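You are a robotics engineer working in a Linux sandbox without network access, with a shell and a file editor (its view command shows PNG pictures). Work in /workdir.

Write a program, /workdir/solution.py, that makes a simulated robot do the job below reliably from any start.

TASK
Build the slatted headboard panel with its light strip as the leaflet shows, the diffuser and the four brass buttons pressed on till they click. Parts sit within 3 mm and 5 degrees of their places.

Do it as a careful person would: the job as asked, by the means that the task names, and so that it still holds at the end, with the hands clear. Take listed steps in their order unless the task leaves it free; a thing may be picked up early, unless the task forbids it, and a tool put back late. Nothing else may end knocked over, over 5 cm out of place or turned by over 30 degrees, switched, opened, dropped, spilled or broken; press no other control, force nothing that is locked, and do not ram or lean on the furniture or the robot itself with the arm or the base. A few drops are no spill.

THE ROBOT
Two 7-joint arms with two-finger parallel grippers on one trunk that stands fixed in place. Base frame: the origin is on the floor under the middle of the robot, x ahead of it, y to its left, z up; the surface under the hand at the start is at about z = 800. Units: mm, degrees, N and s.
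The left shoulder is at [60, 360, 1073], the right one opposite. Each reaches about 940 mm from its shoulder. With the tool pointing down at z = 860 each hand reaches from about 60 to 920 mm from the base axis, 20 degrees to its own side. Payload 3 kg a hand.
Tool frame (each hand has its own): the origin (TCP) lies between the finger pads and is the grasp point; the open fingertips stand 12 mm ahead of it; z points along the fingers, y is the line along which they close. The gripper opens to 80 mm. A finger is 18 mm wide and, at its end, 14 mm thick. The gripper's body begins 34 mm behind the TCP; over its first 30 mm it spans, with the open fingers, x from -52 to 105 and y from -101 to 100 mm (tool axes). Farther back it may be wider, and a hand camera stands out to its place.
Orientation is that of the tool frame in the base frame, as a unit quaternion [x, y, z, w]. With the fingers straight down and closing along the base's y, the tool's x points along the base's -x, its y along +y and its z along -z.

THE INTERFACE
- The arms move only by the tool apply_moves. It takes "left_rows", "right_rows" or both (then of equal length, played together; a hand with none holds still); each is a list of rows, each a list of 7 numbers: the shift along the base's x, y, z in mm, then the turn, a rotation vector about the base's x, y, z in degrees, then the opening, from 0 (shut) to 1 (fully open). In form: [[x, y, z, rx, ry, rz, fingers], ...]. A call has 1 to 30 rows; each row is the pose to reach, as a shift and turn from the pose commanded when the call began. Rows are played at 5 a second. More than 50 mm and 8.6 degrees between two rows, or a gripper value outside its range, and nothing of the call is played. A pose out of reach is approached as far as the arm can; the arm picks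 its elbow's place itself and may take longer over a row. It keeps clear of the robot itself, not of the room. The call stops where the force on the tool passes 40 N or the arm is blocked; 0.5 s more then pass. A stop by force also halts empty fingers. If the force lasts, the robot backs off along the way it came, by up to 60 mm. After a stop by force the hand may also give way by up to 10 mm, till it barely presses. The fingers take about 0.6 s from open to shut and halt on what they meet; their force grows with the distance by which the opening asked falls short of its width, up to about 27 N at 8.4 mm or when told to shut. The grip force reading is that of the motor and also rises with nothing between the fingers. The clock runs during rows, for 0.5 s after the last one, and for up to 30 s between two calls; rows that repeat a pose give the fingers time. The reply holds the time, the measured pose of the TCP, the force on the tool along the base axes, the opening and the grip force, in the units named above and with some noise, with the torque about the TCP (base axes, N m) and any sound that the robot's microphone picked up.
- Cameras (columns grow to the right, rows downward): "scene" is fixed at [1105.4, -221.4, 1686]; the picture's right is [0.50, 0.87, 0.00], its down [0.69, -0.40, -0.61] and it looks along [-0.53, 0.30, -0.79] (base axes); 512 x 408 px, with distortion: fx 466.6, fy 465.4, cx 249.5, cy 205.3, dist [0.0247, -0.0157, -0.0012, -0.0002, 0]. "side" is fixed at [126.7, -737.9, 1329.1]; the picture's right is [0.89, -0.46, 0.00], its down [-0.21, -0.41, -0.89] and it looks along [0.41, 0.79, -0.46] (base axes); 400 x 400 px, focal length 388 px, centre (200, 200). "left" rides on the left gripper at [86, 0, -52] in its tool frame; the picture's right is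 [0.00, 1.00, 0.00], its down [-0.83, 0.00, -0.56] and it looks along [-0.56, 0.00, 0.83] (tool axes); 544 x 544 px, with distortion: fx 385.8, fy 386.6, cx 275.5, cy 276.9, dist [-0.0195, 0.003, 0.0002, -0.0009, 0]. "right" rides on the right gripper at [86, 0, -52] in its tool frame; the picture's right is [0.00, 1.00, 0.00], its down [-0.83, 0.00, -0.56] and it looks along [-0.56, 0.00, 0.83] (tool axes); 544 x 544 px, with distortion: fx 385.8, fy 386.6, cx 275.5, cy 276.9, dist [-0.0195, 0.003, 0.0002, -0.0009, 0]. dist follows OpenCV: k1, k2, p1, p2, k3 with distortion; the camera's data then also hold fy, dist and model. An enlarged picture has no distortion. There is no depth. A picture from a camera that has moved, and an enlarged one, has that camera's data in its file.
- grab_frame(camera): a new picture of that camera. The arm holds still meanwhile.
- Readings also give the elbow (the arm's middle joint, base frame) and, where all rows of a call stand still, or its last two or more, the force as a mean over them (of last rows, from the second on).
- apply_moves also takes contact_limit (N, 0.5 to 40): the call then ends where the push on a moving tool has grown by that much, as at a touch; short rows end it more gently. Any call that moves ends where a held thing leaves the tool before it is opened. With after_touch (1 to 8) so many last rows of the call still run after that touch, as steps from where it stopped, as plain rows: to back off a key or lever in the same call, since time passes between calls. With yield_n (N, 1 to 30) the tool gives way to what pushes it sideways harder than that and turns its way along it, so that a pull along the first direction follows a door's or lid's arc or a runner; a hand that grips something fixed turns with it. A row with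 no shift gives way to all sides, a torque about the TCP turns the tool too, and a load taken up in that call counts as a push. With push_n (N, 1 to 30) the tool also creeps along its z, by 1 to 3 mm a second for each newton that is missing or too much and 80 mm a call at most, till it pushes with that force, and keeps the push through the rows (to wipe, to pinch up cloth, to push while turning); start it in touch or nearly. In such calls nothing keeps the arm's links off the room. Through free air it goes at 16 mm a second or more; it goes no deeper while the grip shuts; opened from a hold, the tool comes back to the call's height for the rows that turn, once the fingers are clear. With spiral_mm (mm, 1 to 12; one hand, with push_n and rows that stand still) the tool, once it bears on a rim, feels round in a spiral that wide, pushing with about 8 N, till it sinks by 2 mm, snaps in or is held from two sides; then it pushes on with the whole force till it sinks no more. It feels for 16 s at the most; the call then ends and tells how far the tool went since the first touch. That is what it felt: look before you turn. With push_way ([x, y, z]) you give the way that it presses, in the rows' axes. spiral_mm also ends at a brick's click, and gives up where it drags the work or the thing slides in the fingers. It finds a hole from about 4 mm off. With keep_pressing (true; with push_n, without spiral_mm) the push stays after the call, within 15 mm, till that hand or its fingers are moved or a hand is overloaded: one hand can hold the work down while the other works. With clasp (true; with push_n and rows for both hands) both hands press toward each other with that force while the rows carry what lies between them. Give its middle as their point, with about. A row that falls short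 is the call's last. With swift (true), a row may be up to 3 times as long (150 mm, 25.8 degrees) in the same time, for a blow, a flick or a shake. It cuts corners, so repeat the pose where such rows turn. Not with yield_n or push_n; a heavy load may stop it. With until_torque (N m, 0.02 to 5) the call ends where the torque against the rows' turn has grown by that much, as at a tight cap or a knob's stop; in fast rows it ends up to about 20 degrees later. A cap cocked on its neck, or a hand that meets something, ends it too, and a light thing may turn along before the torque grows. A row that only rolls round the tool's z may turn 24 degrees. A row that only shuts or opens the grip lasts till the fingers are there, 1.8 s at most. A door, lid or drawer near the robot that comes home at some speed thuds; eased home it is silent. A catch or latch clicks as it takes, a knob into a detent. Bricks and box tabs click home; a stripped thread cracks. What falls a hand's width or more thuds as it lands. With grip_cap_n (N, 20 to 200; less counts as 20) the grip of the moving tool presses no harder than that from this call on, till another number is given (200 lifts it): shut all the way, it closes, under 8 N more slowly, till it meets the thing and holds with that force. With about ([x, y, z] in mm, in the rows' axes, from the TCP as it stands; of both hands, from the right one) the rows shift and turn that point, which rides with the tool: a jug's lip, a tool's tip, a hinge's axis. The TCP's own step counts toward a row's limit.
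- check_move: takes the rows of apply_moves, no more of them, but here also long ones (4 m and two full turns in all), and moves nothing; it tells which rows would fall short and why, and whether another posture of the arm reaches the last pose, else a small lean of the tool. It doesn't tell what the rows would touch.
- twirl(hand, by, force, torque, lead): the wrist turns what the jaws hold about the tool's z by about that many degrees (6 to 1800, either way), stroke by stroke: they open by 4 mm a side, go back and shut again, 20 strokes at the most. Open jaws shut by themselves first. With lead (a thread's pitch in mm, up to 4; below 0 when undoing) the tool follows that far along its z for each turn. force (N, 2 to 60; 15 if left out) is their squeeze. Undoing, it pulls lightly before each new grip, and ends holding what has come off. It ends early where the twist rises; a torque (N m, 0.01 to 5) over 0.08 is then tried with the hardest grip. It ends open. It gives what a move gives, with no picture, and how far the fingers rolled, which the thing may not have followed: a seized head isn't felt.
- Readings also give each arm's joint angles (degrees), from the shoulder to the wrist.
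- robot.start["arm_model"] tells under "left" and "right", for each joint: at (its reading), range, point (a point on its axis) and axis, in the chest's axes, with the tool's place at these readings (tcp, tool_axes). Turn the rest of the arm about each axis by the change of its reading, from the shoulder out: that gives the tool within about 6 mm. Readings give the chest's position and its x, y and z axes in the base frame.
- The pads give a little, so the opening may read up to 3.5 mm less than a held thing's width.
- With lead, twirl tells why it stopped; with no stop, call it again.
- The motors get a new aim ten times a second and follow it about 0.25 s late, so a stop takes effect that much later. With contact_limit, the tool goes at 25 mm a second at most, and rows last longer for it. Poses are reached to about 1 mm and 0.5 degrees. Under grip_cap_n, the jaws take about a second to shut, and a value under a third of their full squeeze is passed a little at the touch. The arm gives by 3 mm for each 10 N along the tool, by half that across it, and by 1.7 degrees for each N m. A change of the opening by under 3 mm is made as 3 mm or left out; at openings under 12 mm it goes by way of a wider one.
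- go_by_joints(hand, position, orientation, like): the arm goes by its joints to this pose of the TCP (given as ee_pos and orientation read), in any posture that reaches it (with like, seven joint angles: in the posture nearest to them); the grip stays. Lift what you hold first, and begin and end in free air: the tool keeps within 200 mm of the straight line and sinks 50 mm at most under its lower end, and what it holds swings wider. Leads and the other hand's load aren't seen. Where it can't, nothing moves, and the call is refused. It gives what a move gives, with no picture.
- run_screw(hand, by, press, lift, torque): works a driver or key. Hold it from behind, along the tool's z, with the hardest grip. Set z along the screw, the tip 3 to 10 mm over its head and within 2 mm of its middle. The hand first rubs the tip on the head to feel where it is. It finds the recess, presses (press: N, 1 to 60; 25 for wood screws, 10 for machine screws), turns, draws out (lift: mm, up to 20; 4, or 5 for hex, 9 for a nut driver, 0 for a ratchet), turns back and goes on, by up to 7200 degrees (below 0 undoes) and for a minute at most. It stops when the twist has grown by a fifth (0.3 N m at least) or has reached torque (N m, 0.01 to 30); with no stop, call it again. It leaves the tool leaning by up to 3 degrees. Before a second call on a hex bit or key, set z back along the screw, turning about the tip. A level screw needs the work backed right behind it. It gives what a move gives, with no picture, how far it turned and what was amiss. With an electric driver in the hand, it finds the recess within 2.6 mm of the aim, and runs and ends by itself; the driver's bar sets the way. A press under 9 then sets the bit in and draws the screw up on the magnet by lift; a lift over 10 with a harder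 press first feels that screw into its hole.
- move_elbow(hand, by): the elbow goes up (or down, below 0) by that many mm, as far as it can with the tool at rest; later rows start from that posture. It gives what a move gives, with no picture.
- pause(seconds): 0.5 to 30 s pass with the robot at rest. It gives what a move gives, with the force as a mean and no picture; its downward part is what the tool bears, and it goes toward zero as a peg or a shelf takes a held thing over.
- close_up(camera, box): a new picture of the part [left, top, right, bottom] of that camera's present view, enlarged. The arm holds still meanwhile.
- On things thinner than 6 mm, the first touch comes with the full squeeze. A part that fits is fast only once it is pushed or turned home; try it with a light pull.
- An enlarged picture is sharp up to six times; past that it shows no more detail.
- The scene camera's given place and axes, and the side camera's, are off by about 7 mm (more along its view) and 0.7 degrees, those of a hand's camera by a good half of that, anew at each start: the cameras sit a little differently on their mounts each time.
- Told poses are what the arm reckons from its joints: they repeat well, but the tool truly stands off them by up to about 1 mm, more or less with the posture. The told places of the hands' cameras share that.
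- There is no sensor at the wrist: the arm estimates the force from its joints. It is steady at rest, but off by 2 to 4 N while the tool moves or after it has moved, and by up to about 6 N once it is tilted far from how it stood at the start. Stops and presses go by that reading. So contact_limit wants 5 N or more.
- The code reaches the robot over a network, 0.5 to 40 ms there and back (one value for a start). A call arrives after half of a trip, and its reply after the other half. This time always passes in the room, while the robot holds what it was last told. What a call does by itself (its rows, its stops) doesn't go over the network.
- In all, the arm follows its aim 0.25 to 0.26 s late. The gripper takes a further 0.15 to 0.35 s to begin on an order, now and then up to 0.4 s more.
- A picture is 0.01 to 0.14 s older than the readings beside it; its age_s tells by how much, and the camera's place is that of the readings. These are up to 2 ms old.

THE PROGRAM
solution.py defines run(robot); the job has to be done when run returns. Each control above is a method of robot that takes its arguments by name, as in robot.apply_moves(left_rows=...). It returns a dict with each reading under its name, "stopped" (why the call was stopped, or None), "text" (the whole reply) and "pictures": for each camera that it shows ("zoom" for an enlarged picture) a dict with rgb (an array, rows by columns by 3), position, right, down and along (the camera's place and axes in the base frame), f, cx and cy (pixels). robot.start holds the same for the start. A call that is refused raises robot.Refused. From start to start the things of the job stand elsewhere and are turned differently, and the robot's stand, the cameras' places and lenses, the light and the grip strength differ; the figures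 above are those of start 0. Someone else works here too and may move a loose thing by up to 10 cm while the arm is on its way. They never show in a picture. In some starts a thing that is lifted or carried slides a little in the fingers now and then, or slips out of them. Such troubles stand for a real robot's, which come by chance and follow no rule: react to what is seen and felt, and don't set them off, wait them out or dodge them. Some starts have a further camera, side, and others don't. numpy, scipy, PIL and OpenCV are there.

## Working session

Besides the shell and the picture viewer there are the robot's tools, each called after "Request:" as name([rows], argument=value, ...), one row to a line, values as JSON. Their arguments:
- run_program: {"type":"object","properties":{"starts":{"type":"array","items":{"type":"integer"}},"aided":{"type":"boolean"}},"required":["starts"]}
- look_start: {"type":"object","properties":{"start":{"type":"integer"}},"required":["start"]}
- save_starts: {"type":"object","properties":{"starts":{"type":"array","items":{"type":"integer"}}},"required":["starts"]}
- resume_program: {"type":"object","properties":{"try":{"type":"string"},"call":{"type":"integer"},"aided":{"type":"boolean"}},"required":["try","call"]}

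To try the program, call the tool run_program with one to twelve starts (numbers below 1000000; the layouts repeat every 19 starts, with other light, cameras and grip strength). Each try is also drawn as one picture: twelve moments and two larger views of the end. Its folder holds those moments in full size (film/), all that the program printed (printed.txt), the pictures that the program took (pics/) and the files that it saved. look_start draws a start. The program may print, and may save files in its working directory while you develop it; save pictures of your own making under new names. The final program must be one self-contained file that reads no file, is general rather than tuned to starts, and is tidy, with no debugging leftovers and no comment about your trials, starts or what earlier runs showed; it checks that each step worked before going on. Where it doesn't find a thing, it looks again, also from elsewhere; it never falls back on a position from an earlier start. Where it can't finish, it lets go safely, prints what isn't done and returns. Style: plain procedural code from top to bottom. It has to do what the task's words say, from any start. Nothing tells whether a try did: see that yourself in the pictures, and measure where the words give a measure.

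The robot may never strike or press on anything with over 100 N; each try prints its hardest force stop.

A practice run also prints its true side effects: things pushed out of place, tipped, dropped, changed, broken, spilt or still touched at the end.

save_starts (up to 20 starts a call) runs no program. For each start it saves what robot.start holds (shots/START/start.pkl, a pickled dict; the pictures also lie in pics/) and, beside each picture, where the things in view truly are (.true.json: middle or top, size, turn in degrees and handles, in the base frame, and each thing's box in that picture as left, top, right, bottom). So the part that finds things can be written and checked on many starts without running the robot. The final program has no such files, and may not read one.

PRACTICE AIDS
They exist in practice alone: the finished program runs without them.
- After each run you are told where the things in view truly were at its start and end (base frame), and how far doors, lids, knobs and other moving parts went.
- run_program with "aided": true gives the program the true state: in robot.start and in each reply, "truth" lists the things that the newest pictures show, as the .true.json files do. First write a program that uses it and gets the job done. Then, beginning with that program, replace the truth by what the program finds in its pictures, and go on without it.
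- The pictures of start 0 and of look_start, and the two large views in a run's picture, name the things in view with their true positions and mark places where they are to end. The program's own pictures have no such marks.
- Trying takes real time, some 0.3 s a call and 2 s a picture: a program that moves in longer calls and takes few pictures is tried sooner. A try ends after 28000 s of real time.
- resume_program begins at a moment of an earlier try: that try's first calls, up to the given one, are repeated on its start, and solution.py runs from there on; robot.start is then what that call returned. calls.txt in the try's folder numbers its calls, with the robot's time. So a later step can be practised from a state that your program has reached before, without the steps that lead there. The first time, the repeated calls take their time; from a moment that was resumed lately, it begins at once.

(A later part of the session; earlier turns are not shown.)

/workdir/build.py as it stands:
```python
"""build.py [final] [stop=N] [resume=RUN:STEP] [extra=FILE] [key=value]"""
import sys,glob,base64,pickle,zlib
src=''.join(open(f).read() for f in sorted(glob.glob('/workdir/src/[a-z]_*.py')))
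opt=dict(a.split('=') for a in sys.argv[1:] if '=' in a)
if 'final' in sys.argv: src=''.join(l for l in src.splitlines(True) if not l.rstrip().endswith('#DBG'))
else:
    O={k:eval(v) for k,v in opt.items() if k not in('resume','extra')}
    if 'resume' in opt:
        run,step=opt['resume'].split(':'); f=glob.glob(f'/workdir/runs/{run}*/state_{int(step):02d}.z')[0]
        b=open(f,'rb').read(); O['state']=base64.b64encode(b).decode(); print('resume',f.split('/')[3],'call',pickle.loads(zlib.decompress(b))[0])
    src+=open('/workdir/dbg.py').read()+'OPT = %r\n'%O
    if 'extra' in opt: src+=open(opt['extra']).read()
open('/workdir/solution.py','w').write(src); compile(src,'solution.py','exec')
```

```bash
cd /workdir; cat src/e_find.py src/f_buttons.py | grep -v '#DBG$'
```

```text
# ---------------------------------------------------------------- the bench as a relief map

CELL = 2.0
MAP_CORNER = np.array([-500.0, -900.0])
MAP_CELLS = (550, 900)
TALL_THINGS = 330.0  # the far side of the bench, from this x on
KEEP_OUT = (((TALL_THINGS, -900), (600, 900)), ((40, -900), (600, -630)))  # where the workshop's tools stand


def make_thing(kind, pose):
    """The misses of a part are the poses at which taking it has failed."""
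    return {'kind': kind, 'pose': pose, 'placed': False, 'misses': []}


def skin(boxes, step):
    """Points all over the faces of these boxes."""
    points = []
    for low, high in boxes:
        axes = [np.linspace(a, b, int(np.ceil((b - a) / step)) + 1) for a, b in zip(low, high)]
        points += [lattice(*[axis[[0, -1]] if i == flat else axis for i, axis in enumerate(axes)]) for flat in range(3)]
    return np.vstack(points)


def cells(points):
    index = np.rint((points[..., :2] - MAP_CORNER) / CELL).astype(int)
    return tuple(np.clip(index[..., axis], 0, MAP_CELLS[axis] - 1) for axis in (0, 1))


def relief(things):
    """The height of the highest surface in each cell."""
    heights = np.full(MAP_CELLS, TABLE_LEVEL, np.float32)
    for thing in things:
        for low, high in SHAPES[thing['kind']]['boxes']:
            corners = apply(thing['pose'], lattice(*zip(low, high)))
            for face in ((0, 1, 3, 2), (4, 5, 7, 6), (0, 1, 5, 4), (2, 3, 7, 6), (0, 2, 6, 4), (1, 3, 7, 5)):
                raise_face(heights, corners[list(face)])
    return heights


def raise_face(heights, corners):
    normal = np.cross(corners[1] - corners[0], corners[3] - corners[0])
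    if abs(normal[2]) < 0.2 * length(normal):
        return
    rows, columns = cells(corners)
    window = heights[rows.min():rows.max() + 1, columns.min():columns.max() + 1]
    inside = np.zeros(window.shape, np.uint8)
    cv2.fillConvexPoly(inside, np.stack([columns - columns.min(), rows - rows.min()], 1).astype(np.int32), 1)
    x, y = ((np.indices(window.shape).T + [rows.min(), columns.min()]) * CELL + MAP_CORNER - corners[0, :2]).T
    level = np.minimum(corners[0, 2] - (normal[0] * x + normal[1] * y) / normal[2], corners[:, 2].max())
    np.maximum(window, np.where(inside, level, TABLE_LEVEL), out=window)


def stance(kind, pose):
    """The part's frame rolled in quarter turns till z points up, and the part's size along those axes."""
    quarter = int(np.argmax([(pose @ turn(x=90 * count))[2, 2] for count in range(4)]))
    size = SHAPES[kind]['size']
    return pose @ turn(x=90 * quarter), size[[0, 2, 1]] if quarter % 2 else size


LEANS = lattice(range(-30, 31, 3), range(-24, 25))
LEAN_TURNS = Rotation.from_euler('xy', LEANS, degrees=True).as_matrix()


def resting_pose(heights, frame, size):
    """How a bar of this size would come to lie, with the place and heading of the frame."""
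    flat = shift(*frame[:2, 3]) @ turn(z=heading(frame[:, 0]))
    sole = lattice(np.linspace(-0.49, 0.49, 41), [-0.42, 0, 0.42], [-0.5]) * size
    floor = heights[cells(apply(flat, sole))]
    if np.ptp(floor) < 0.5:
        return shift(z=floor.max() + size[2] / 2) @ flat
    soles = apply(flat, sole @ LEAN_TURNS.transpose(0, 2, 1))
    levels = (heights[cells(soles)] - soles[..., 2]).max(1)
    best = np.argmin(levels + 0.02 * abs(LEANS).sum(1))
    return shift(z=levels[best]) @ flat @ turn(y=LEANS[best, 1]) @ turn(x=LEANS[best, 0])


# ---------------------------------------------------------------- finding the parts
# A shade is (brightness, redness, yellowness) in logarithms, relative to the work board.

SHADES = {
    'table': ((-0.1, 0.20, 0.15), (0.55, 0.04, 0.04)),
    'board': ((-0.2, 0.0, 0.0), (0.70, 0.04, 0.04)),
    'panel': ((-0.95, 0.11, 0.05), (0.20, 0.06, 0.06)),
    'batten': ((-0.68, 0.12, 0.06), (0.30, 0.05, 0.05)),
    'channel': ((-0.1, 0.12, 0.05), (0.45, 0.055, 0.055)),
    'strip': ((0.42, 0.10, 0.12), (0.34, 0.12, 0.30)),
    'diffuser': ((0.53, 0.07, 0.04), (0.32, 0.07, 0.07)),
    'oak slat': ((-0.1, 0.34, 0.46), (0.45, 0.08, 0.10)),
    'walnut slat': ((-0.70, 0.32, 0.17), (0.40, 0.085, 0.085)),
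    'rail': ((-0.1, 0.34, 0.46), (0.45, 0.08, 0.10)),
}
BAR_FAMILIES = (('rail', 'batten'), ('oak slat', 'walnut slat', 'channel', 'diffuser'), ('strip',))
WIDE_WINDOW = np.kron(np.ones((9, 9)), np.diag([1, 0, 0, 0]))[:-3, :-3]
DOUBTFUL, SURE = 0.45, 0.7  # grades of clarity


def colours_at(views, points, others=()):
    """The colours of the points, once for each view that shows them."""
    return [sample(view['image'], project(view, points)[None])[0][in_sight(view, points, others)] for view in views]


def board_colour(views):
    return np.median(np.vstack(colours_at(views, lattice([-122, -128, -134], range(-100, 101, 10), [BOARD_LEVEL]))), 0)


def shade_of(view, colours):
    red, green, blue = np.moveaxis(np.log((np.maximum(colours, 0) + 3) / (STATE['tint'][view['hand']] + 3)), -1, 0)
    return np.stack([(red + green + blue) / 3, red - green, green - blue], -1)


def shades_at(views, points, others):
    shades = [shade_of(view, colours) for view, colours in zip(views, colours_at(views, points, others))]
    return np.vstack([np.zeros((0, 3)), *shades])


def likeness(shades, name):
    """From 0 to 1. A wood looks richer in the shade and paler under a glare."""
    mean, spread = np.array(SHADES[name])
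    expected = mean * (1 - (shades[..., :1] - mean[0]) * [0, 0.4, 0.4] * name.endswith(('slat', 'rail')))
    return (1 / (1 + (((shades - expected) / spread) ** 2).sum(-1) ** 2 / 16)).astype(np.float32)


def off_board(points):
    return (abs(points[..., :2] - [-40, 0]) - [170, 450]).max(-1)


def on_bench(points, margin=0):
    return (points[..., 0] > -208) & (points[..., 0] < TALL_THINGS - margin) & (abs(points[..., 1]) < 620)


def over_panel(point):
    return (abs(point[:2]) < [125, 170]).all()


def foreground(view, middle, half, others):
    """How unlike the bare floor each point around the middle looks, the points, and which are in sight.

    Known things are left out. In a look at the panel, the bars seated on it count as floor.
    The channel can have the colour of the table in shadow, but it has sharp lines.
    """
    is_floor = [over_panel(middle) and other['placed'] and other['kind'] in SHADES for other in others]
    masks = [other for other, floor in zip(others, is_floor) if not floor]
    image, points, seen = top_view(view, (*middle[:2], 0), half, CELL, masks)
    shades = shade_of(view, cv2.blur(image, (2, 2)))
    on_board = off_board(ground_point(view, points, BOARD_LEVEL))
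    on_panel = (abs(points[..., :2]) - [105, 150]).max(-1)
    sheen = np.clip(percentile_filter(shades[..., 0], 30, footprint=WIDE_WINDOW) - SHADES['panel'][0][0], -0.4, 0.5)
    lines = cv2.morphologyEx(shade_of(view, image)[..., 0], cv2.MORPH_GRADIENT, np.ones((3, 3)))
    metal = likeness(shades, 'channel') * np.clip((lines - 0.06) / 0.1, 0, 1)
    bare = [likeness(shades, 'table') * (on_board > -5) * (1 - metal),
            likeness(shades, 'board') * (on_board < 5) * (on_panel > -5),
            likeness(shades - sheen[..., None] * [1, 0, 0], 'panel') * (on_panel < 5)]
    for bar in compress(others, is_floor):
        bounds = np.array([[-0.5], [0.5]]) * SHAPES[bar['kind']]['size']
        covered = behind(points.reshape(-1, 3), view['eye'][:3, 3], bar['pose'], bounds[None], 2)
        bare.append(likeness(shades, bar['kind']) * covered.reshape(seen.shape))
    return ((1 - np.max(bare, 0)) * seen * on_bench(points)).astype(np.float32), points, seen


def spot_bars(view, odd, points, size, heights):
    """Rough poses of the patches of this size in a foreground map."""
    centre, long, wide = (len(odd) - 1) / 2, int(size[0] / CELL), int(size[1] / CELL)
    best, best_yaw = np.zeros(odd.shape), np.zeros(odd.shape)
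    for yaw in np.arange(0, 180, 480 / size[0]):
        spin = cv2.getRotationMatrix2D((centre, centre), -yaw, 1)
        turned = cv2.warpAffine(odd, spin, odd.shape)
        inner, flank, cap = (cv2.blur(turned, kernel) for kernel in ((wide, long), (3, long), (wide, 6)))
        flanks = np.roll(flank, wide // 2 + 7, 1) + np.roll(flank, -wide // 2 - 7, 1)
        caps = np.roll(cap, long // 2 + 7, 0) + np.roll(cap, -long // 2 - 7, 0)
        score = cv2.warpAffine(inner - 0.3 * flanks - 0.2 * caps, spin, odd.shape, flags=cv2.WARP_INVERSE_MAP | 1)
        best_yaw[score > best] = yaw
        best = np.maximum(best, score)
    poses, tips = [], [(-size[0] / 2, 0, 0), (size[0] / 2, 0, 0)]
    while best.max() > 0.35 and len(poses) < 12:
        peak = np.unravel_index(best.argmax(), best.shape)
        flat = shift(*points[peak]) @ turn(z=best_yaw[peak])
        local = abs(apply(inverse(flat), points))
        best[(local[..., 0] < 0.6 * size[0]) & (local[..., 1] < 0.5 * size[1] + 8)] = 0
        ends = apply(flat, tips)
        for _ in range(3):
            pose = resting_pose(heights, shift(*ends.mean(0)) @ turn(z=heading(ends[1] - ends[0])), size)
            ends = ground_point(view, ends, apply(pose, tips)[:, 2:])
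        poses.append(pose)
    return poses


def colour_match(views, kind, pose, others=()):
    """How well (0 to 1) the upper face has this kind's colour."""
    frame, size = stance(kind, pose)
    across = 0.36 if kind == 'strip' else 0.15
    points = apply(frame, lattice(np.linspace(-0.46, 0.46, 25), [-across, across], [0.5]) * size)
    match = likeness(shades_at(views, points, others), kind)
    return match.mean() if len(match) > 5 else 0.0


def fit_resting(views, kind, pose, heights, others=()):
    """Fits a bar that lies on the side that it lies on in this pose: across, lengthwise, then all over."""
    for give in ((0, 3.5, 0, 0, 0, 2), (12, 0, 0, 0, 0, 0), (1, 1.2, 0.5, 0.5, 0.2, 0.6)):
        frame, size = stance(kind, pose)
        pose = resting_pose(heights, frame, size) @ inverse(frame) @ pose
        if kind == 'rail' and pose[2, 1] < -0.7:  # on its lip, a rail leans
            pose = shift(z=-4.9) @ pose @ turn(x=16.4)
        frame = stance(kind, pose)[0]
        if tilt_of(frame) > 0.5 and give[1]:
            give = np.add(give, (0, 0, 1, 3, 0.7, 0))
        spread = abs(np.kron(np.eye(2), (inverse(pose) @ frame)[:3, :3])) @ give
        pose = search_pose(views, kind, pose, spread, others)
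    return polish_pose(views, kind, pose, spread, others)


def fit_leaning(views, kind, pose, others):
    """Fits a bar free of the floor, rolled about its upper face. The new pose has to be much the clearer."""
    best, best_merit = pose, clarity(views, kind, pose, others) + 0.13
    pivot = shift(*0.4 * stance(kind, pose)[1][2] * pose[2, :3])
    for roll, side in product((0, -28, 28), (0, 90, 180, 270)) if 0.43 < best_merit < 0.83 else ():
        start = pose @ pivot @ turn(x=roll) @ inverse(pivot) @ turn(x=side)
        trial = fit_pose(views, kind, start, (4, 3.5, 3.5, 8, 2, 1.5), others)
        merit = clarity(views, kind, trial, others)
        if merit > best_merit:
            best, best_merit = trial, merit
    return best


def fit_bar(views, kind, rough, heights, others=()):
    """Tries the bar on each of its sides, and free of the floor where that fits poorly."""
    frame = stance(kind, rough)[0]
    best, best_merit = rough, 0.0
    for roll in (0, 90, -90, 180, 0):
        for yaw in (0, 180) if kind == 'rail' else (0,):
            pose = fit_resting(views, kind, frame @ turn(z=yaw) @ turn(x=roll), heights, others)
            merit = clarity(views, kind, pose, others) - 0.03 * (roll != 0) - 0.03 * (roll == 180)
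            if merit > best_merit:
                best, best_merit = pose, merit
        if not 0.25 < best_merit < 0.82:
            return best
        frame = stance(kind, best)[0]
    return fit_leaning(views, kind, best, others)


def overlap(a, b):
    """The share of a's axis that runs through b."""
    axis = lattice(np.linspace(-0.45, 0.45, 15), [0], [0]) * SHAPES[a['kind']]['size']
    axis = apply(inverse(b['pose']) @ a['pose'], axis)
    return (abs(axis) < SHAPES[b['kind']]['size'] / 2 + [0, 4, 2]).all(1).mean()


def rated_bar(views, kind, pose, heights, others):
    """A bar counts for less where its colour is off or nothing known bears it, and so does a strip without lamps."""
    pose = likelier_way_up(views, kind, pose, others)
    colour, surface = colour_match(views, kind, pose, others), apply(pose, skin(SHAPES[kind]['boxes'], 4))
    afloat = (surface[:, 2] - heights[cells(surface)]).min() > 5
    unlikely = afloat or (kind == 'strip' and tilt_of(pose) > 45)
    merit = clarity(views, kind, pose, others) * min(colour + 0.3, 1) * (0.8 if unlikely else 1)
    return {**make_thing(kind, pose), 'colour': colour, 'clarity': merit}


def rough_bars(view, kinds, middle, half, heights, others):
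    """The patches that have the size and the colour of bars of these kinds."""
    (odd, points, _), roughs = foreground(view, middle, half, others), []
    for family in BAR_FAMILIES:
        wanted = [kind for kind in family if kind in kinds]
        for pose in spot_bars(view, odd, points, SHAPES[wanted[-1]]['size'], heights) if wanted else ():
            roughs += [make_thing(kind, pose) for kind in wanted if colour_match([view], kind, pose) > 0.4]
    return roughs


def find_bars(views, kinds, middle, half, known, hints):
    """The bars that the views show around the middle or near the hints, apart from the known things."""
    heights, others, guesses, found = relief([*STATE['fixed'], *known]), [*STATE['screens'], *known], [], []
    for hint in hints:
        if over_panel(hint['pose'][:3, 3]):
            pose = fit_pose(views, hint['kind'], hint['pose'], (5, 2, 2, 2, 1, 1), others)
            pose = fit_leaning(views, hint['kind'], pose, others)
            guesses.append(rated_bar(views, hint['kind'], pose, heights, others))
    for rough in [rough for view in views for rough in rough_bars(view, kinds, middle, half, heights, others)] + hints:
        if not any(guess['clarity'] > 0.8 and overlap(rough, guess) > 0.6 for guess in guesses):
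            pose = fit_bar(views, rough['kind'], rough['pose'], heights, others)
            guesses.append(rated_bar(views, rough['kind'], pose, heights, others))
    for guess in sorted(guesses, key=lambda guess: -guess['clarity'] - 0.2 * guess['colour']):
        likelier = [other for other in [*found, *known] if other['placed'] or other['clarity'] > guess['clarity']]
        is_new = (all(overlap(guess, other) <= 0.3 for other in [*found, *known])
                  and sum(other['kind'] == guess['kind'] for other in likelier) < WANTED[guess['kind']])
        if is_new and on_bench(guess['pose'][:3, 3]) and guess['clarity'] > DOUBTFUL and guess['colour'] > 0.5:
            found.append(guess)
    return found


def brass(shades):
    """From 0 to 1. Oak in the shade is as yellow as brass, but much redder."""
    _, red, yellow = np.moveaxis(shades, -1, 0)
    match = np.clip((yellow - 0.45) / 0.2, 0, 1) * np.clip((yellow - 2 * red + 0.08) / 0.12, 0, 1) * (red > 0.1)
    return match.astype(np.float32)


def brass_view(view):
    """The view with its colours weighed so that brass stands out and its glints don't."""
    image = (shade_of(view, view['image']) * [20, 30, 100]).astype(np.float32)
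    return {**view, 'image': image, 'faint': 3 + 2 * np.median(length(np.diff(image, axis=1)))}


def spot_buttons(view, middle, half, others):
    """Points on the lines of sight to round, brass-coloured patches."""
    image, points, seen = top_view(view, (*middle[:2], BOARD_LEVEL), half, 1.0, others)
    match = brass(shade_of(view, image)) * seen * on_bench(points, 60)
    radius = length(lattice(*[range(-18, 19)] * 2)).reshape(37, 37)
    disc, ring = radius < 8.5, (radius > 14) & (radius < 18)
    score = cv2.filter2D(match, -1, (disc / disc.sum() - ring / ring.sum()).astype(np.float32))
    spots = []
    while score.max() > 0.4 and len(spots) < 8:
        spots.append(points[np.unravel_index(score.argmax(), score.shape)])
        score[length(points - spots[-1]) < 15] = 0
    return spots


def fit_button(views, place, others=()):
    """Tries the button standing, lying, leaning and upside down. Returns the best pose."""
    leans = [(0, 0), (180, 0)] + [(lean, yaw) for lean in (45, 90, 135) for yaw in range(0, 360, 45)]
    best, best_merit = shift(*place), -np.inf
    for lean, yaw in leans:
        pose = shift(*place) @ turn(z=yaw) @ turn(y=lean)
        pose = search_pose(views, 'button', pose, (2, 2, 2, 0, 0, 0), others)
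        give = 1 if lean % 180 == 0 else 15
        pose = polish_pose(views, 'button', pose, (2, 2, 2, give, give, 0), others, (3, 2, 1.2, 0.8))
        merit = evidence(views, 'button', pose, others) + 2 * (lean == 0)
        if merit > best_merit:
            best, best_merit = pose, merit
    return best


def find_buttons(views, middle, half, known):
    """The buttons that the views show around the middle, apart from the known things."""
    heights, others = relief([*STATE['fixed'], *known]), [*STATE['screens'], *known]
    heights = np.maximum(heights, cv2.morphologyEx(heights, cv2.MORPH_CLOSE, np.ones((9, 9))) - 4)  # it wedges in a gap
    masks = [other for other in others if other['kind'] != 'button' and not (other['placed'] and over_panel(middle))]
    tinted, found = [brass_view(view) for view in views], []

    def is_new(points, distance):
        buttons = [other for other in [*found, *known] if other['kind'] == 'button']
        return all(length(points - other['pose'][:3, 3]).min() > distance for other in buttons)

    for view in views:
        for spot in spot_buttons(view, middle, half, masks):
            sight = ground_point(view, spot, np.arange(70.0, TABLE_LEVEL, -1)[:, None])
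            if not is_new(sight, 9):
                continue
            rests = abs(sight[:, 2] - 8 - heights[cells(sight)]) < 0.6
            place = sight[np.argmax(rests if rests.any() else sight[:, 2] - 8 < heights[cells(sight)])]
            button = make_thing('button', fit_button(tinted, place, others))
            button['clarity'] = clarity(tinted, 'button', button['pose'], others)
            shades = shades_at(views, button['pose'][:3, 3] + lattice(*[(-4, 0, 4)] * 3), others)
            if button['clarity'] > 0.5 and share(brass(shades)) > 0.6 and is_new(button['pose'][:3, 3], 11):
                found.append(button)
    return found


def edge_views(kind, views):
    return [brass_view(view) for view in views] if kind == 'button' else views
```

```bash
cd /workdir; cat src/i_plan.py | grep -v '#DBG$'
```

```text
# ---------------------------------------------------------------- choosing a grasp
# For each kind: how deep the fingers reach down its sides, and how far from its middle toward the
# camera they take it (so that the camera sees an end or a hole); the better choices come first.

GRASPS = {
    'batten': ((17, 13, 9), (18, -18)),
    'channel': ((12, 8), (8, 20, 0, 35, -20)),
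    'strip': ((4.5,), (0, 15, 28, -12)),
    'diffuser': ((7,), (8, 18, 30, 0)),
    'oak slat': ((12, 7), (8, 20, 0, 35, 50, -20)),
    'walnut slat': ((12, 7), (8, 20, 0, 35, 50, -20)),
    'rail': ((12,), (40,)),
    'button': ((11, 8), (0,)),
}
HOVER = 45
RAIL_STOP = 11  # the slats stop the fingers this high; from there a rail slides down its dowels
DOME_GAP = 13
PITCHES = (0, 12, -12, 24, 36)
TIPPING_PITCHES = (48, 42, 36, -30, -25, -20)
SIDEWAYS = np.array([(0, 1, 0), (0, -1, 0), (1, 0, 0), (-1, 0, 0)])
SPARE_SPOTS = lattice((-165, -100, -30, 40), (0, -120, 120, -230, 230, -300, 300, -370, 370), (0, 90))


def is_upright(kind, pose):
    return tilt_of(pose) < (22 if kind == 'button' else 45)


def lean_of(kind, pose):
    """How far a bar is rolled off its side, where that is too far for the hand to follow; else 0."""
    frame = stance(kind, pose)[0]
    roll = np.degrees(np.arctan2(frame[2, 1], frame[2, 2]))
    return roll if kind != 'button' and abs(roll) > 18 else 0.0


def grasp_frame(part):
    """The part's frame with z upward and y across the jaws, and its size along those axes."""
    kind, pose = part['kind'], part['pose']
    if kind == 'button':
        yaw = heading(pose[:, 2]) * (abs(pose[2, 2]) <= 0.92)
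        return shift(*pose[:3, 3]) @ turn(z=yaw), np.array([18, 18, 15 + 3 * length(pose[:2, 2])])
    (frame, size), upright = stance(kind, pose), turn(x=-lean_of(kind, pose))
    if kind == 'rail' and tilt_of(pose) > 162:  # its lip is out of the fingers' way
        return frame @ shift(y=5), size - [0, 10, 0]
    return frame @ upright, abs(upright[:3, :3]) @ size


def grasp_pose(frame, size, yaw, offset, depth, pitch):
    """With a pitch above 0 the camera's side of the hand is raised."""
    tip = 12 * np.cos(np.radians(pitch)) + 9 * abs(np.sin(np.radians(pitch)))
    return frame @ turn(z=yaw) @ shift(pitch / 12 - offset, 0, size[2] / 2 + tip - depth) @ turn(y=pitch) @ DOWN


def grasps(part, depths, offsets, pitches):
    """The grasps that are clear and in reach, the best first."""
    frame, size = grasp_frame(part)
    maps, found = obstacles([part]), []
    any_way_round = part['kind'] == 'button' and abs(part['pose'][2, 2]) > 0.92
    for yaw, offset, depth, pitch in lattice(range(0, 360, 10 if any_way_round else 180), offsets, depths, pitches):
        if part['kind'] == 'button' and depth < 7 + abs(pitch) / 12:  # the pads would meet only its dome
            continue
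        tool = grasp_pose(frame, size, yaw, offset, depth, pitch)
        misses = sum(distance < 8 and angle < 25 for distance, angle in (apart(tool, miss) for miss in part['misses']))
        for hand in HANDS:
            margin = min(reach(hand, tool), reach(hand, shift(z=HOVER) @ tool))
            if margin < 10 or clearance(maps, hand, shift(z=HOVER) @ tool, 60) < 4:
                continue
            rooms = [(min(clearance(maps, hand, tool, size[1] + leeway), 2), leeway) for leeway in (16, 9, 4)]
            room, leeway = max(rooms, key=lambda pair: pair[0] + pair[1] / 40)
            cost = (12 * (2 - room) + (16 - leeway) / 2 + 2 * offsets.index(offset) + 8 * depths.index(depth)
                    + abs(pitch) / 2 + max(0, 50 - margin) / 4 + 6 * (hand != STATE['hand']) + 10 * misses)
            if room > 0:
                found.append({'hand': hand, 'tool': tool, 'up': np.array([0, 0, 1]), 'width': size[1], 'leeway': leeway,
                              'hold': inverse(tool) @ part['pose'], 'cost': cost})
    return sorted(found, key=lambda grasp: grasp['cost'])


def equal_poses(kind, pose):
    """The poses in which a part looks the same."""
    yaws = {'rail': (0,), 'button': range(0, 360, 15)}.get(kind, (0, 180))
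    return [pose @ turn(z=yaw) for yaw in yaws]


def best_goal(hand, hold, goals, width, maps):
    """Of these poses for a held part, the one that suits the arm best, and its cost; None where none will do."""
    best, best_cost, yaw_now = None, np.inf, lean_and_yaw(hand, STATE['aim'][hand])[1]
    for goal in goals:
        tool = goal @ inverse(hold)
        margin = min(reach(hand, tool), reach(hand, shift(z=50) @ tool))
        _, yaw, middle = lean_and_yaw(hand, tool)
        cost = max(0, 50 - margin) / 4 + abs(yaw - middle) / 60 + abs(yaw - yaw_now) / 200
        if margin >= 10 and cost < best_cost and clearance(maps, hand, tool, width + 4) > 0.5:
            best, best_cost = goal, cost
    return best, best_cost


def seat_maps(part):
    """What is in the way at a part's seat. The fingers just fit between the slats, so these are left out."""
    placed = [other for other in STATE['parts'] if other['placed']]
    maps = obstacles([part] + [other for other in placed if other['kind'] not in ('batten', 'button')])
    return [heights - RAIL_STOP * (part['kind'] == 'rail') for heights in maps]


def plan_seating(part, seat):
    """The cheapest grasp with which one hand brings the part straight to its seat, or None."""
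    kind, maps, best = part['kind'], seat_maps(part), None
    for grasp in grasps(part, *GRASPS[kind], PITCHES):
        if best and grasp['cost'] >= best['cost']:
            break
        cost = grasp['cost'] + best_goal(grasp['hand'], grasp['hold'], equal_poses(kind, seat), grasp['width'], maps)[1]
        if cost < (best['cost'] if best else np.inf):
            best = {**grasp, 'cost': cost}
    return best


def plan_pick(part, seat):
    """The grasp for seating the part, else one for turning it over or for taking it to a better place. May be None."""
    kind, (_, size) = part['kind'], grasp_frame(part)
    offsets = tuple(dict.fromkeys(way * min(span, size[0] / 2 - 9) for span in (18, 54, 90, 126) for way in (1, -1)))
    if is_upright(kind, part['pose']) and not lean_of(kind, part['pose']):
        options = [plan_seating(part, seat)]
        if options[0] is None:
            depths = GRASPS[kind][0]
            options = grasps(part, depths, offsets, PITCHES + (-24,)) or grasps(part, depths[:1], offsets, (42, 48))
    elif kind == 'button':
        options = grasps(part, (size[2] - 2, size[2] - 5, size[2] - 7), offsets, TIPPING_PITCHES + (0,))
        options.sort(key=lambda grasp: grasp['cost']
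                     + 3 * min(tilt_of(turn(y=pitch) @ DOWN @ grasp['hold']) for pitch in (-25, 48)))
    else:
        depths = (0.62 * size[2], (0.5 if lean_of(kind, part['pose']) else 0.35) * size[2])
        options = (grasps(part, depths, (66 if size[0] == 160 else 54,), (0, 12))
                   or grasps(part, depths, offsets, PITCHES + (-24,)))
    return options[0] if options else None


def supposing(part, pose, plan, seat):
    """What this way of planning gives if the part lay in that pose."""
    kept, part['pose'] = part['pose'], pose
    grasp = plan(part, seat)
    part['pose'] = kept
    return grasp


def find_blocker(part, seat):
    """A loose neighbour without which the part is much easier to take, and that can itself be taken; or None."""
    known, points = STATE['parts'], apply(part['pose'], skin(SHAPES[part['kind']]['boxes'], 20))
    grasp = plan_pick(part, seat)
    for other in loose_parts():
        gap = (abs(apply(inverse(other['pose']), points)) - SHAPES[other['kind']]['size'] / 2).max(1).min()
        if other is not part and gap < 100 and len(other['misses']) < 2:
            forget(other)
            freed = plan_pick(part, seat)
            STATE['parts'] = known
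            if freed and (grasp is None or freed['cost'] < grasp['cost'] - 5) and plan_pick(other, seat):
                return other
    return None


def fingertip_poses(points, maps, gap=0):
    """The hands, with their poses, that can set their fingertips on one of these points: upright, or else leaning."""
    for pitch in (0, -20, 25, -31, 45, -36):
        attitude = turn(y=pitch) @ shift(x=-9 * np.sign(pitch), z=12) @ DOWN
        tools = [shift(*point) @ turn(z=yaw) @ attitude for point in points for yaw in range(0, 360, 15)]
        touches = [(hand, tool) for hand in HANDS for tool in tools if reach(hand, tool) > 15
                   and all(clearance(maps, hand, tool @ shift(z=-back), gap) > 0 for back in (0, 30))]
        if touches:
            break
    return touches


def slide_options(part, maps):
    """Ways of shifting a part along the bench: the fingertips' poses, the direction, and whether it is drawn.

    A button goes with its dome between the fingers. A bar is pushed from behind, or else drawn by its top.
    """
    frame, size = grasp_frame(part)
    directions = [turn(z=yaw)[:3, 0] for yaw in range(0, 360, 15)]
    if part['kind'] == 'button':
        touches = fingertip_poses(apply(frame, [(0, 0, size[2] / 2 - 2)]), maps, DOME_GAP)
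        return [([touch for touch in touches if abs(touch[1][:3, 1] @ way) > 0.95], way, True) for way in directions]
    options = []
    for way in SIDEWAYS:
        point = apply(frame, [0, 0, max(size[2] / 2 - 9, 3 - size[2] / 2)] - way * (size / 2 + 18))
        options.append((fingertip_poses([point], maps), frame[:3, :3] @ way * [1, 1, 0], False))
    touches = fingertip_poses(apply(frame, lattice((0, -0.2, 0.2, -0.35, 0.35), (0, -0.25, 0.25), [0.5]) * size), maps)
    return options + [(touches, way, True) for way in directions]


def plan_slide(part, seat):
    """Hand, pose, opening, way and manner for shifting the part to where it can be taken, or None."""
    (frame, size), maps, gap = grasp_frame(part), obstacles([part]), DOME_GAP * (part['kind'] == 'button')
    sole = apply(frame, lattice(np.linspace(-1, 1, 21), (-1, 1), (-1,)) * (size / 2 - [4, 4, 0]))
    floor, best, best_cost = np.clip(maps[0][cells(sole)] - sole[:, 2], -3, 0), None, np.inf
    for (touches, direction, drawn), distance in product(slide_options(part, maps), (25, 50, 85)):
        way, steps = distance * direction, np.linspace(8, 1.15 * distance, 8)[:, None] * direction
        unevenness = abs(np.maximum(maps[0][cells(sole + steps[:, None])] - sole[:, 2], -3) - floor).max()
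        if best_cost < 20 + 25 * drawn or unevenness > 2.5:
            continue
        touch = next(((hand, tool) for hand, tool in touches if reach(hand, shift(*way) @ tool) > 15
                      and all(clearance(maps, hand, shift(*step) @ tool, gap) > 0 for step in steps)), None)
        grasp = touch and supposing(part, shift(*way) @ part['pose'], plan_pick, seat)
        if grasp and grasp['cost'] + 25 * drawn < best_cost:
            best, best_cost = (*touch, gap, way, drawn), grasp['cost'] + 25 * drawn
    return best


def plan_nudge(part, seat):
    """The same for a push on the part's top edge: toward upright or the open, and after each miss another way."""
    (frame, size), maps = grasp_frame(part), obstacles([part])
    pushes = [(side, 28 * frame[:3, :3] @ side * [1, 1, 0]) for side in SIDEWAYS]
    pushes.sort(key=lambda push: push[1] @ part['pose'][:3, 2])
    if not lean_of(part['kind'], part['pose']):
        pushes.sort(key=lambda push: supposing(part, shift(*push[1]) @ part['pose'], plan_pick, seat) is None)
    first = len(part['misses']) % len(pushes)
    for (side, way), depth in product(pushes[first:] + pushes[:first], (12, 9, 6, 3.5)):
        for hand, tool in fingertip_poses([apply(frame, [0, 0, size[2] / 2 - depth] - side * (size / 2 + 18))], maps):
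            if all(clearance(maps, hand, shift(*done * way) @ tool, 0) > 0 for done in np.linspace(0.2, 1.15, 6)):
                return hand, tool, 0, way, False
    return None


def spare_places(part, seat):
    """Level poses on free patches of the board: first those from where the part can be seated, the nearest first."""
    heights, size, second_best = obstacles([part])[1], SHAPES[part['kind']]['size'], []
    around = lattice(*[np.arange(-half, half + 1, 4) for half in size[:2] / 2 + [14, 18]], [0])
    sole = lattice([-0.45, 0.45], [-1, 1], [0]) * size
    distances = length(SPARE_SPOTS[:, :2] - seat[:2, 3]) + 0.5 * length(SPARE_SPOTS[:, :2] - part['pose'][:2, 3])
    for other in loose_parts():
        if other['misses'] and other is not part:  # it needs the room
            distances += 5 * np.maximum(230 - length(SPARE_SPOTS[:, :2] - other['pose'][:2, 3]), 0)
    for x, y, yaw in SPARE_SPOTS[np.argsort(distances)]:
        place = shift(x, y, BOARD_LEVEL + size[2] / 2) @ turn(z=yaw)
        if heights[cells(apply(place, around))].max() < BOARD_LEVEL + 1 and off_board(apply(place, sole)).max() < -8:
            for pose in (place, place @ turn(z=180))[:1 + (part['kind'] == 'rail')]:
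                plan = supposing(part, pose, plan_seating, seat)
                if plan and plan['cost'] < 25:
                    yield pose
                else:
                    second_best.append(pose)
    yield from second_best


def resting_goals(part, place):
    """Groups of poses in which the held part could be set down at this place, the better groups first.

    A bar keeps the side up that is up in the hand. A button is tipped as far toward standing as the hand can.
    """
    kind, in_hand = part['kind'], DOWN @ part['hold']
    if kind != 'button':
        frame, size = stance(kind, in_hand)
        fingertips = apply(inverse(frame) @ DOWN, [(-9, 0, 12), (9, 0, 12)])[:, 2].min()
        level = shift(*place[:2, 3], BOARD_LEVEL + max(size[2] / 2, 1.5 - fingertips)) @ turn(z=heading(place[:, 0]))
        return [[pose @ inverse(frame) @ in_hand for pose in equal_poses(kind, level)]]
    spot, centred = shift(*place[:2, 3], BOARD_LEVEL + 12), shift(*-in_hand[:3, 3]) @ in_hand
    attitudes = sorted((turn(y=pitch) @ centred for pitch in TIPPING_PITCHES + PITCHES), key=tilt_of)
    return [[spot @ turn(z=yaw) @ attitude for yaw in range(0, 360, 30)] for attitude in attitudes[:3]]
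```

```bash
cd /workdir; export OMP_NUM_THREADS=1; cp -r src v/src_036; python build.py final && python unused.py; awk 'length>120' solution.py; grep -n "dbg\|DBG" solution.py; wc -l solution.py; python -m pyflakes solution.py 2>/dev/null
```

```text
unused top ['run']
2163 solution.py
```

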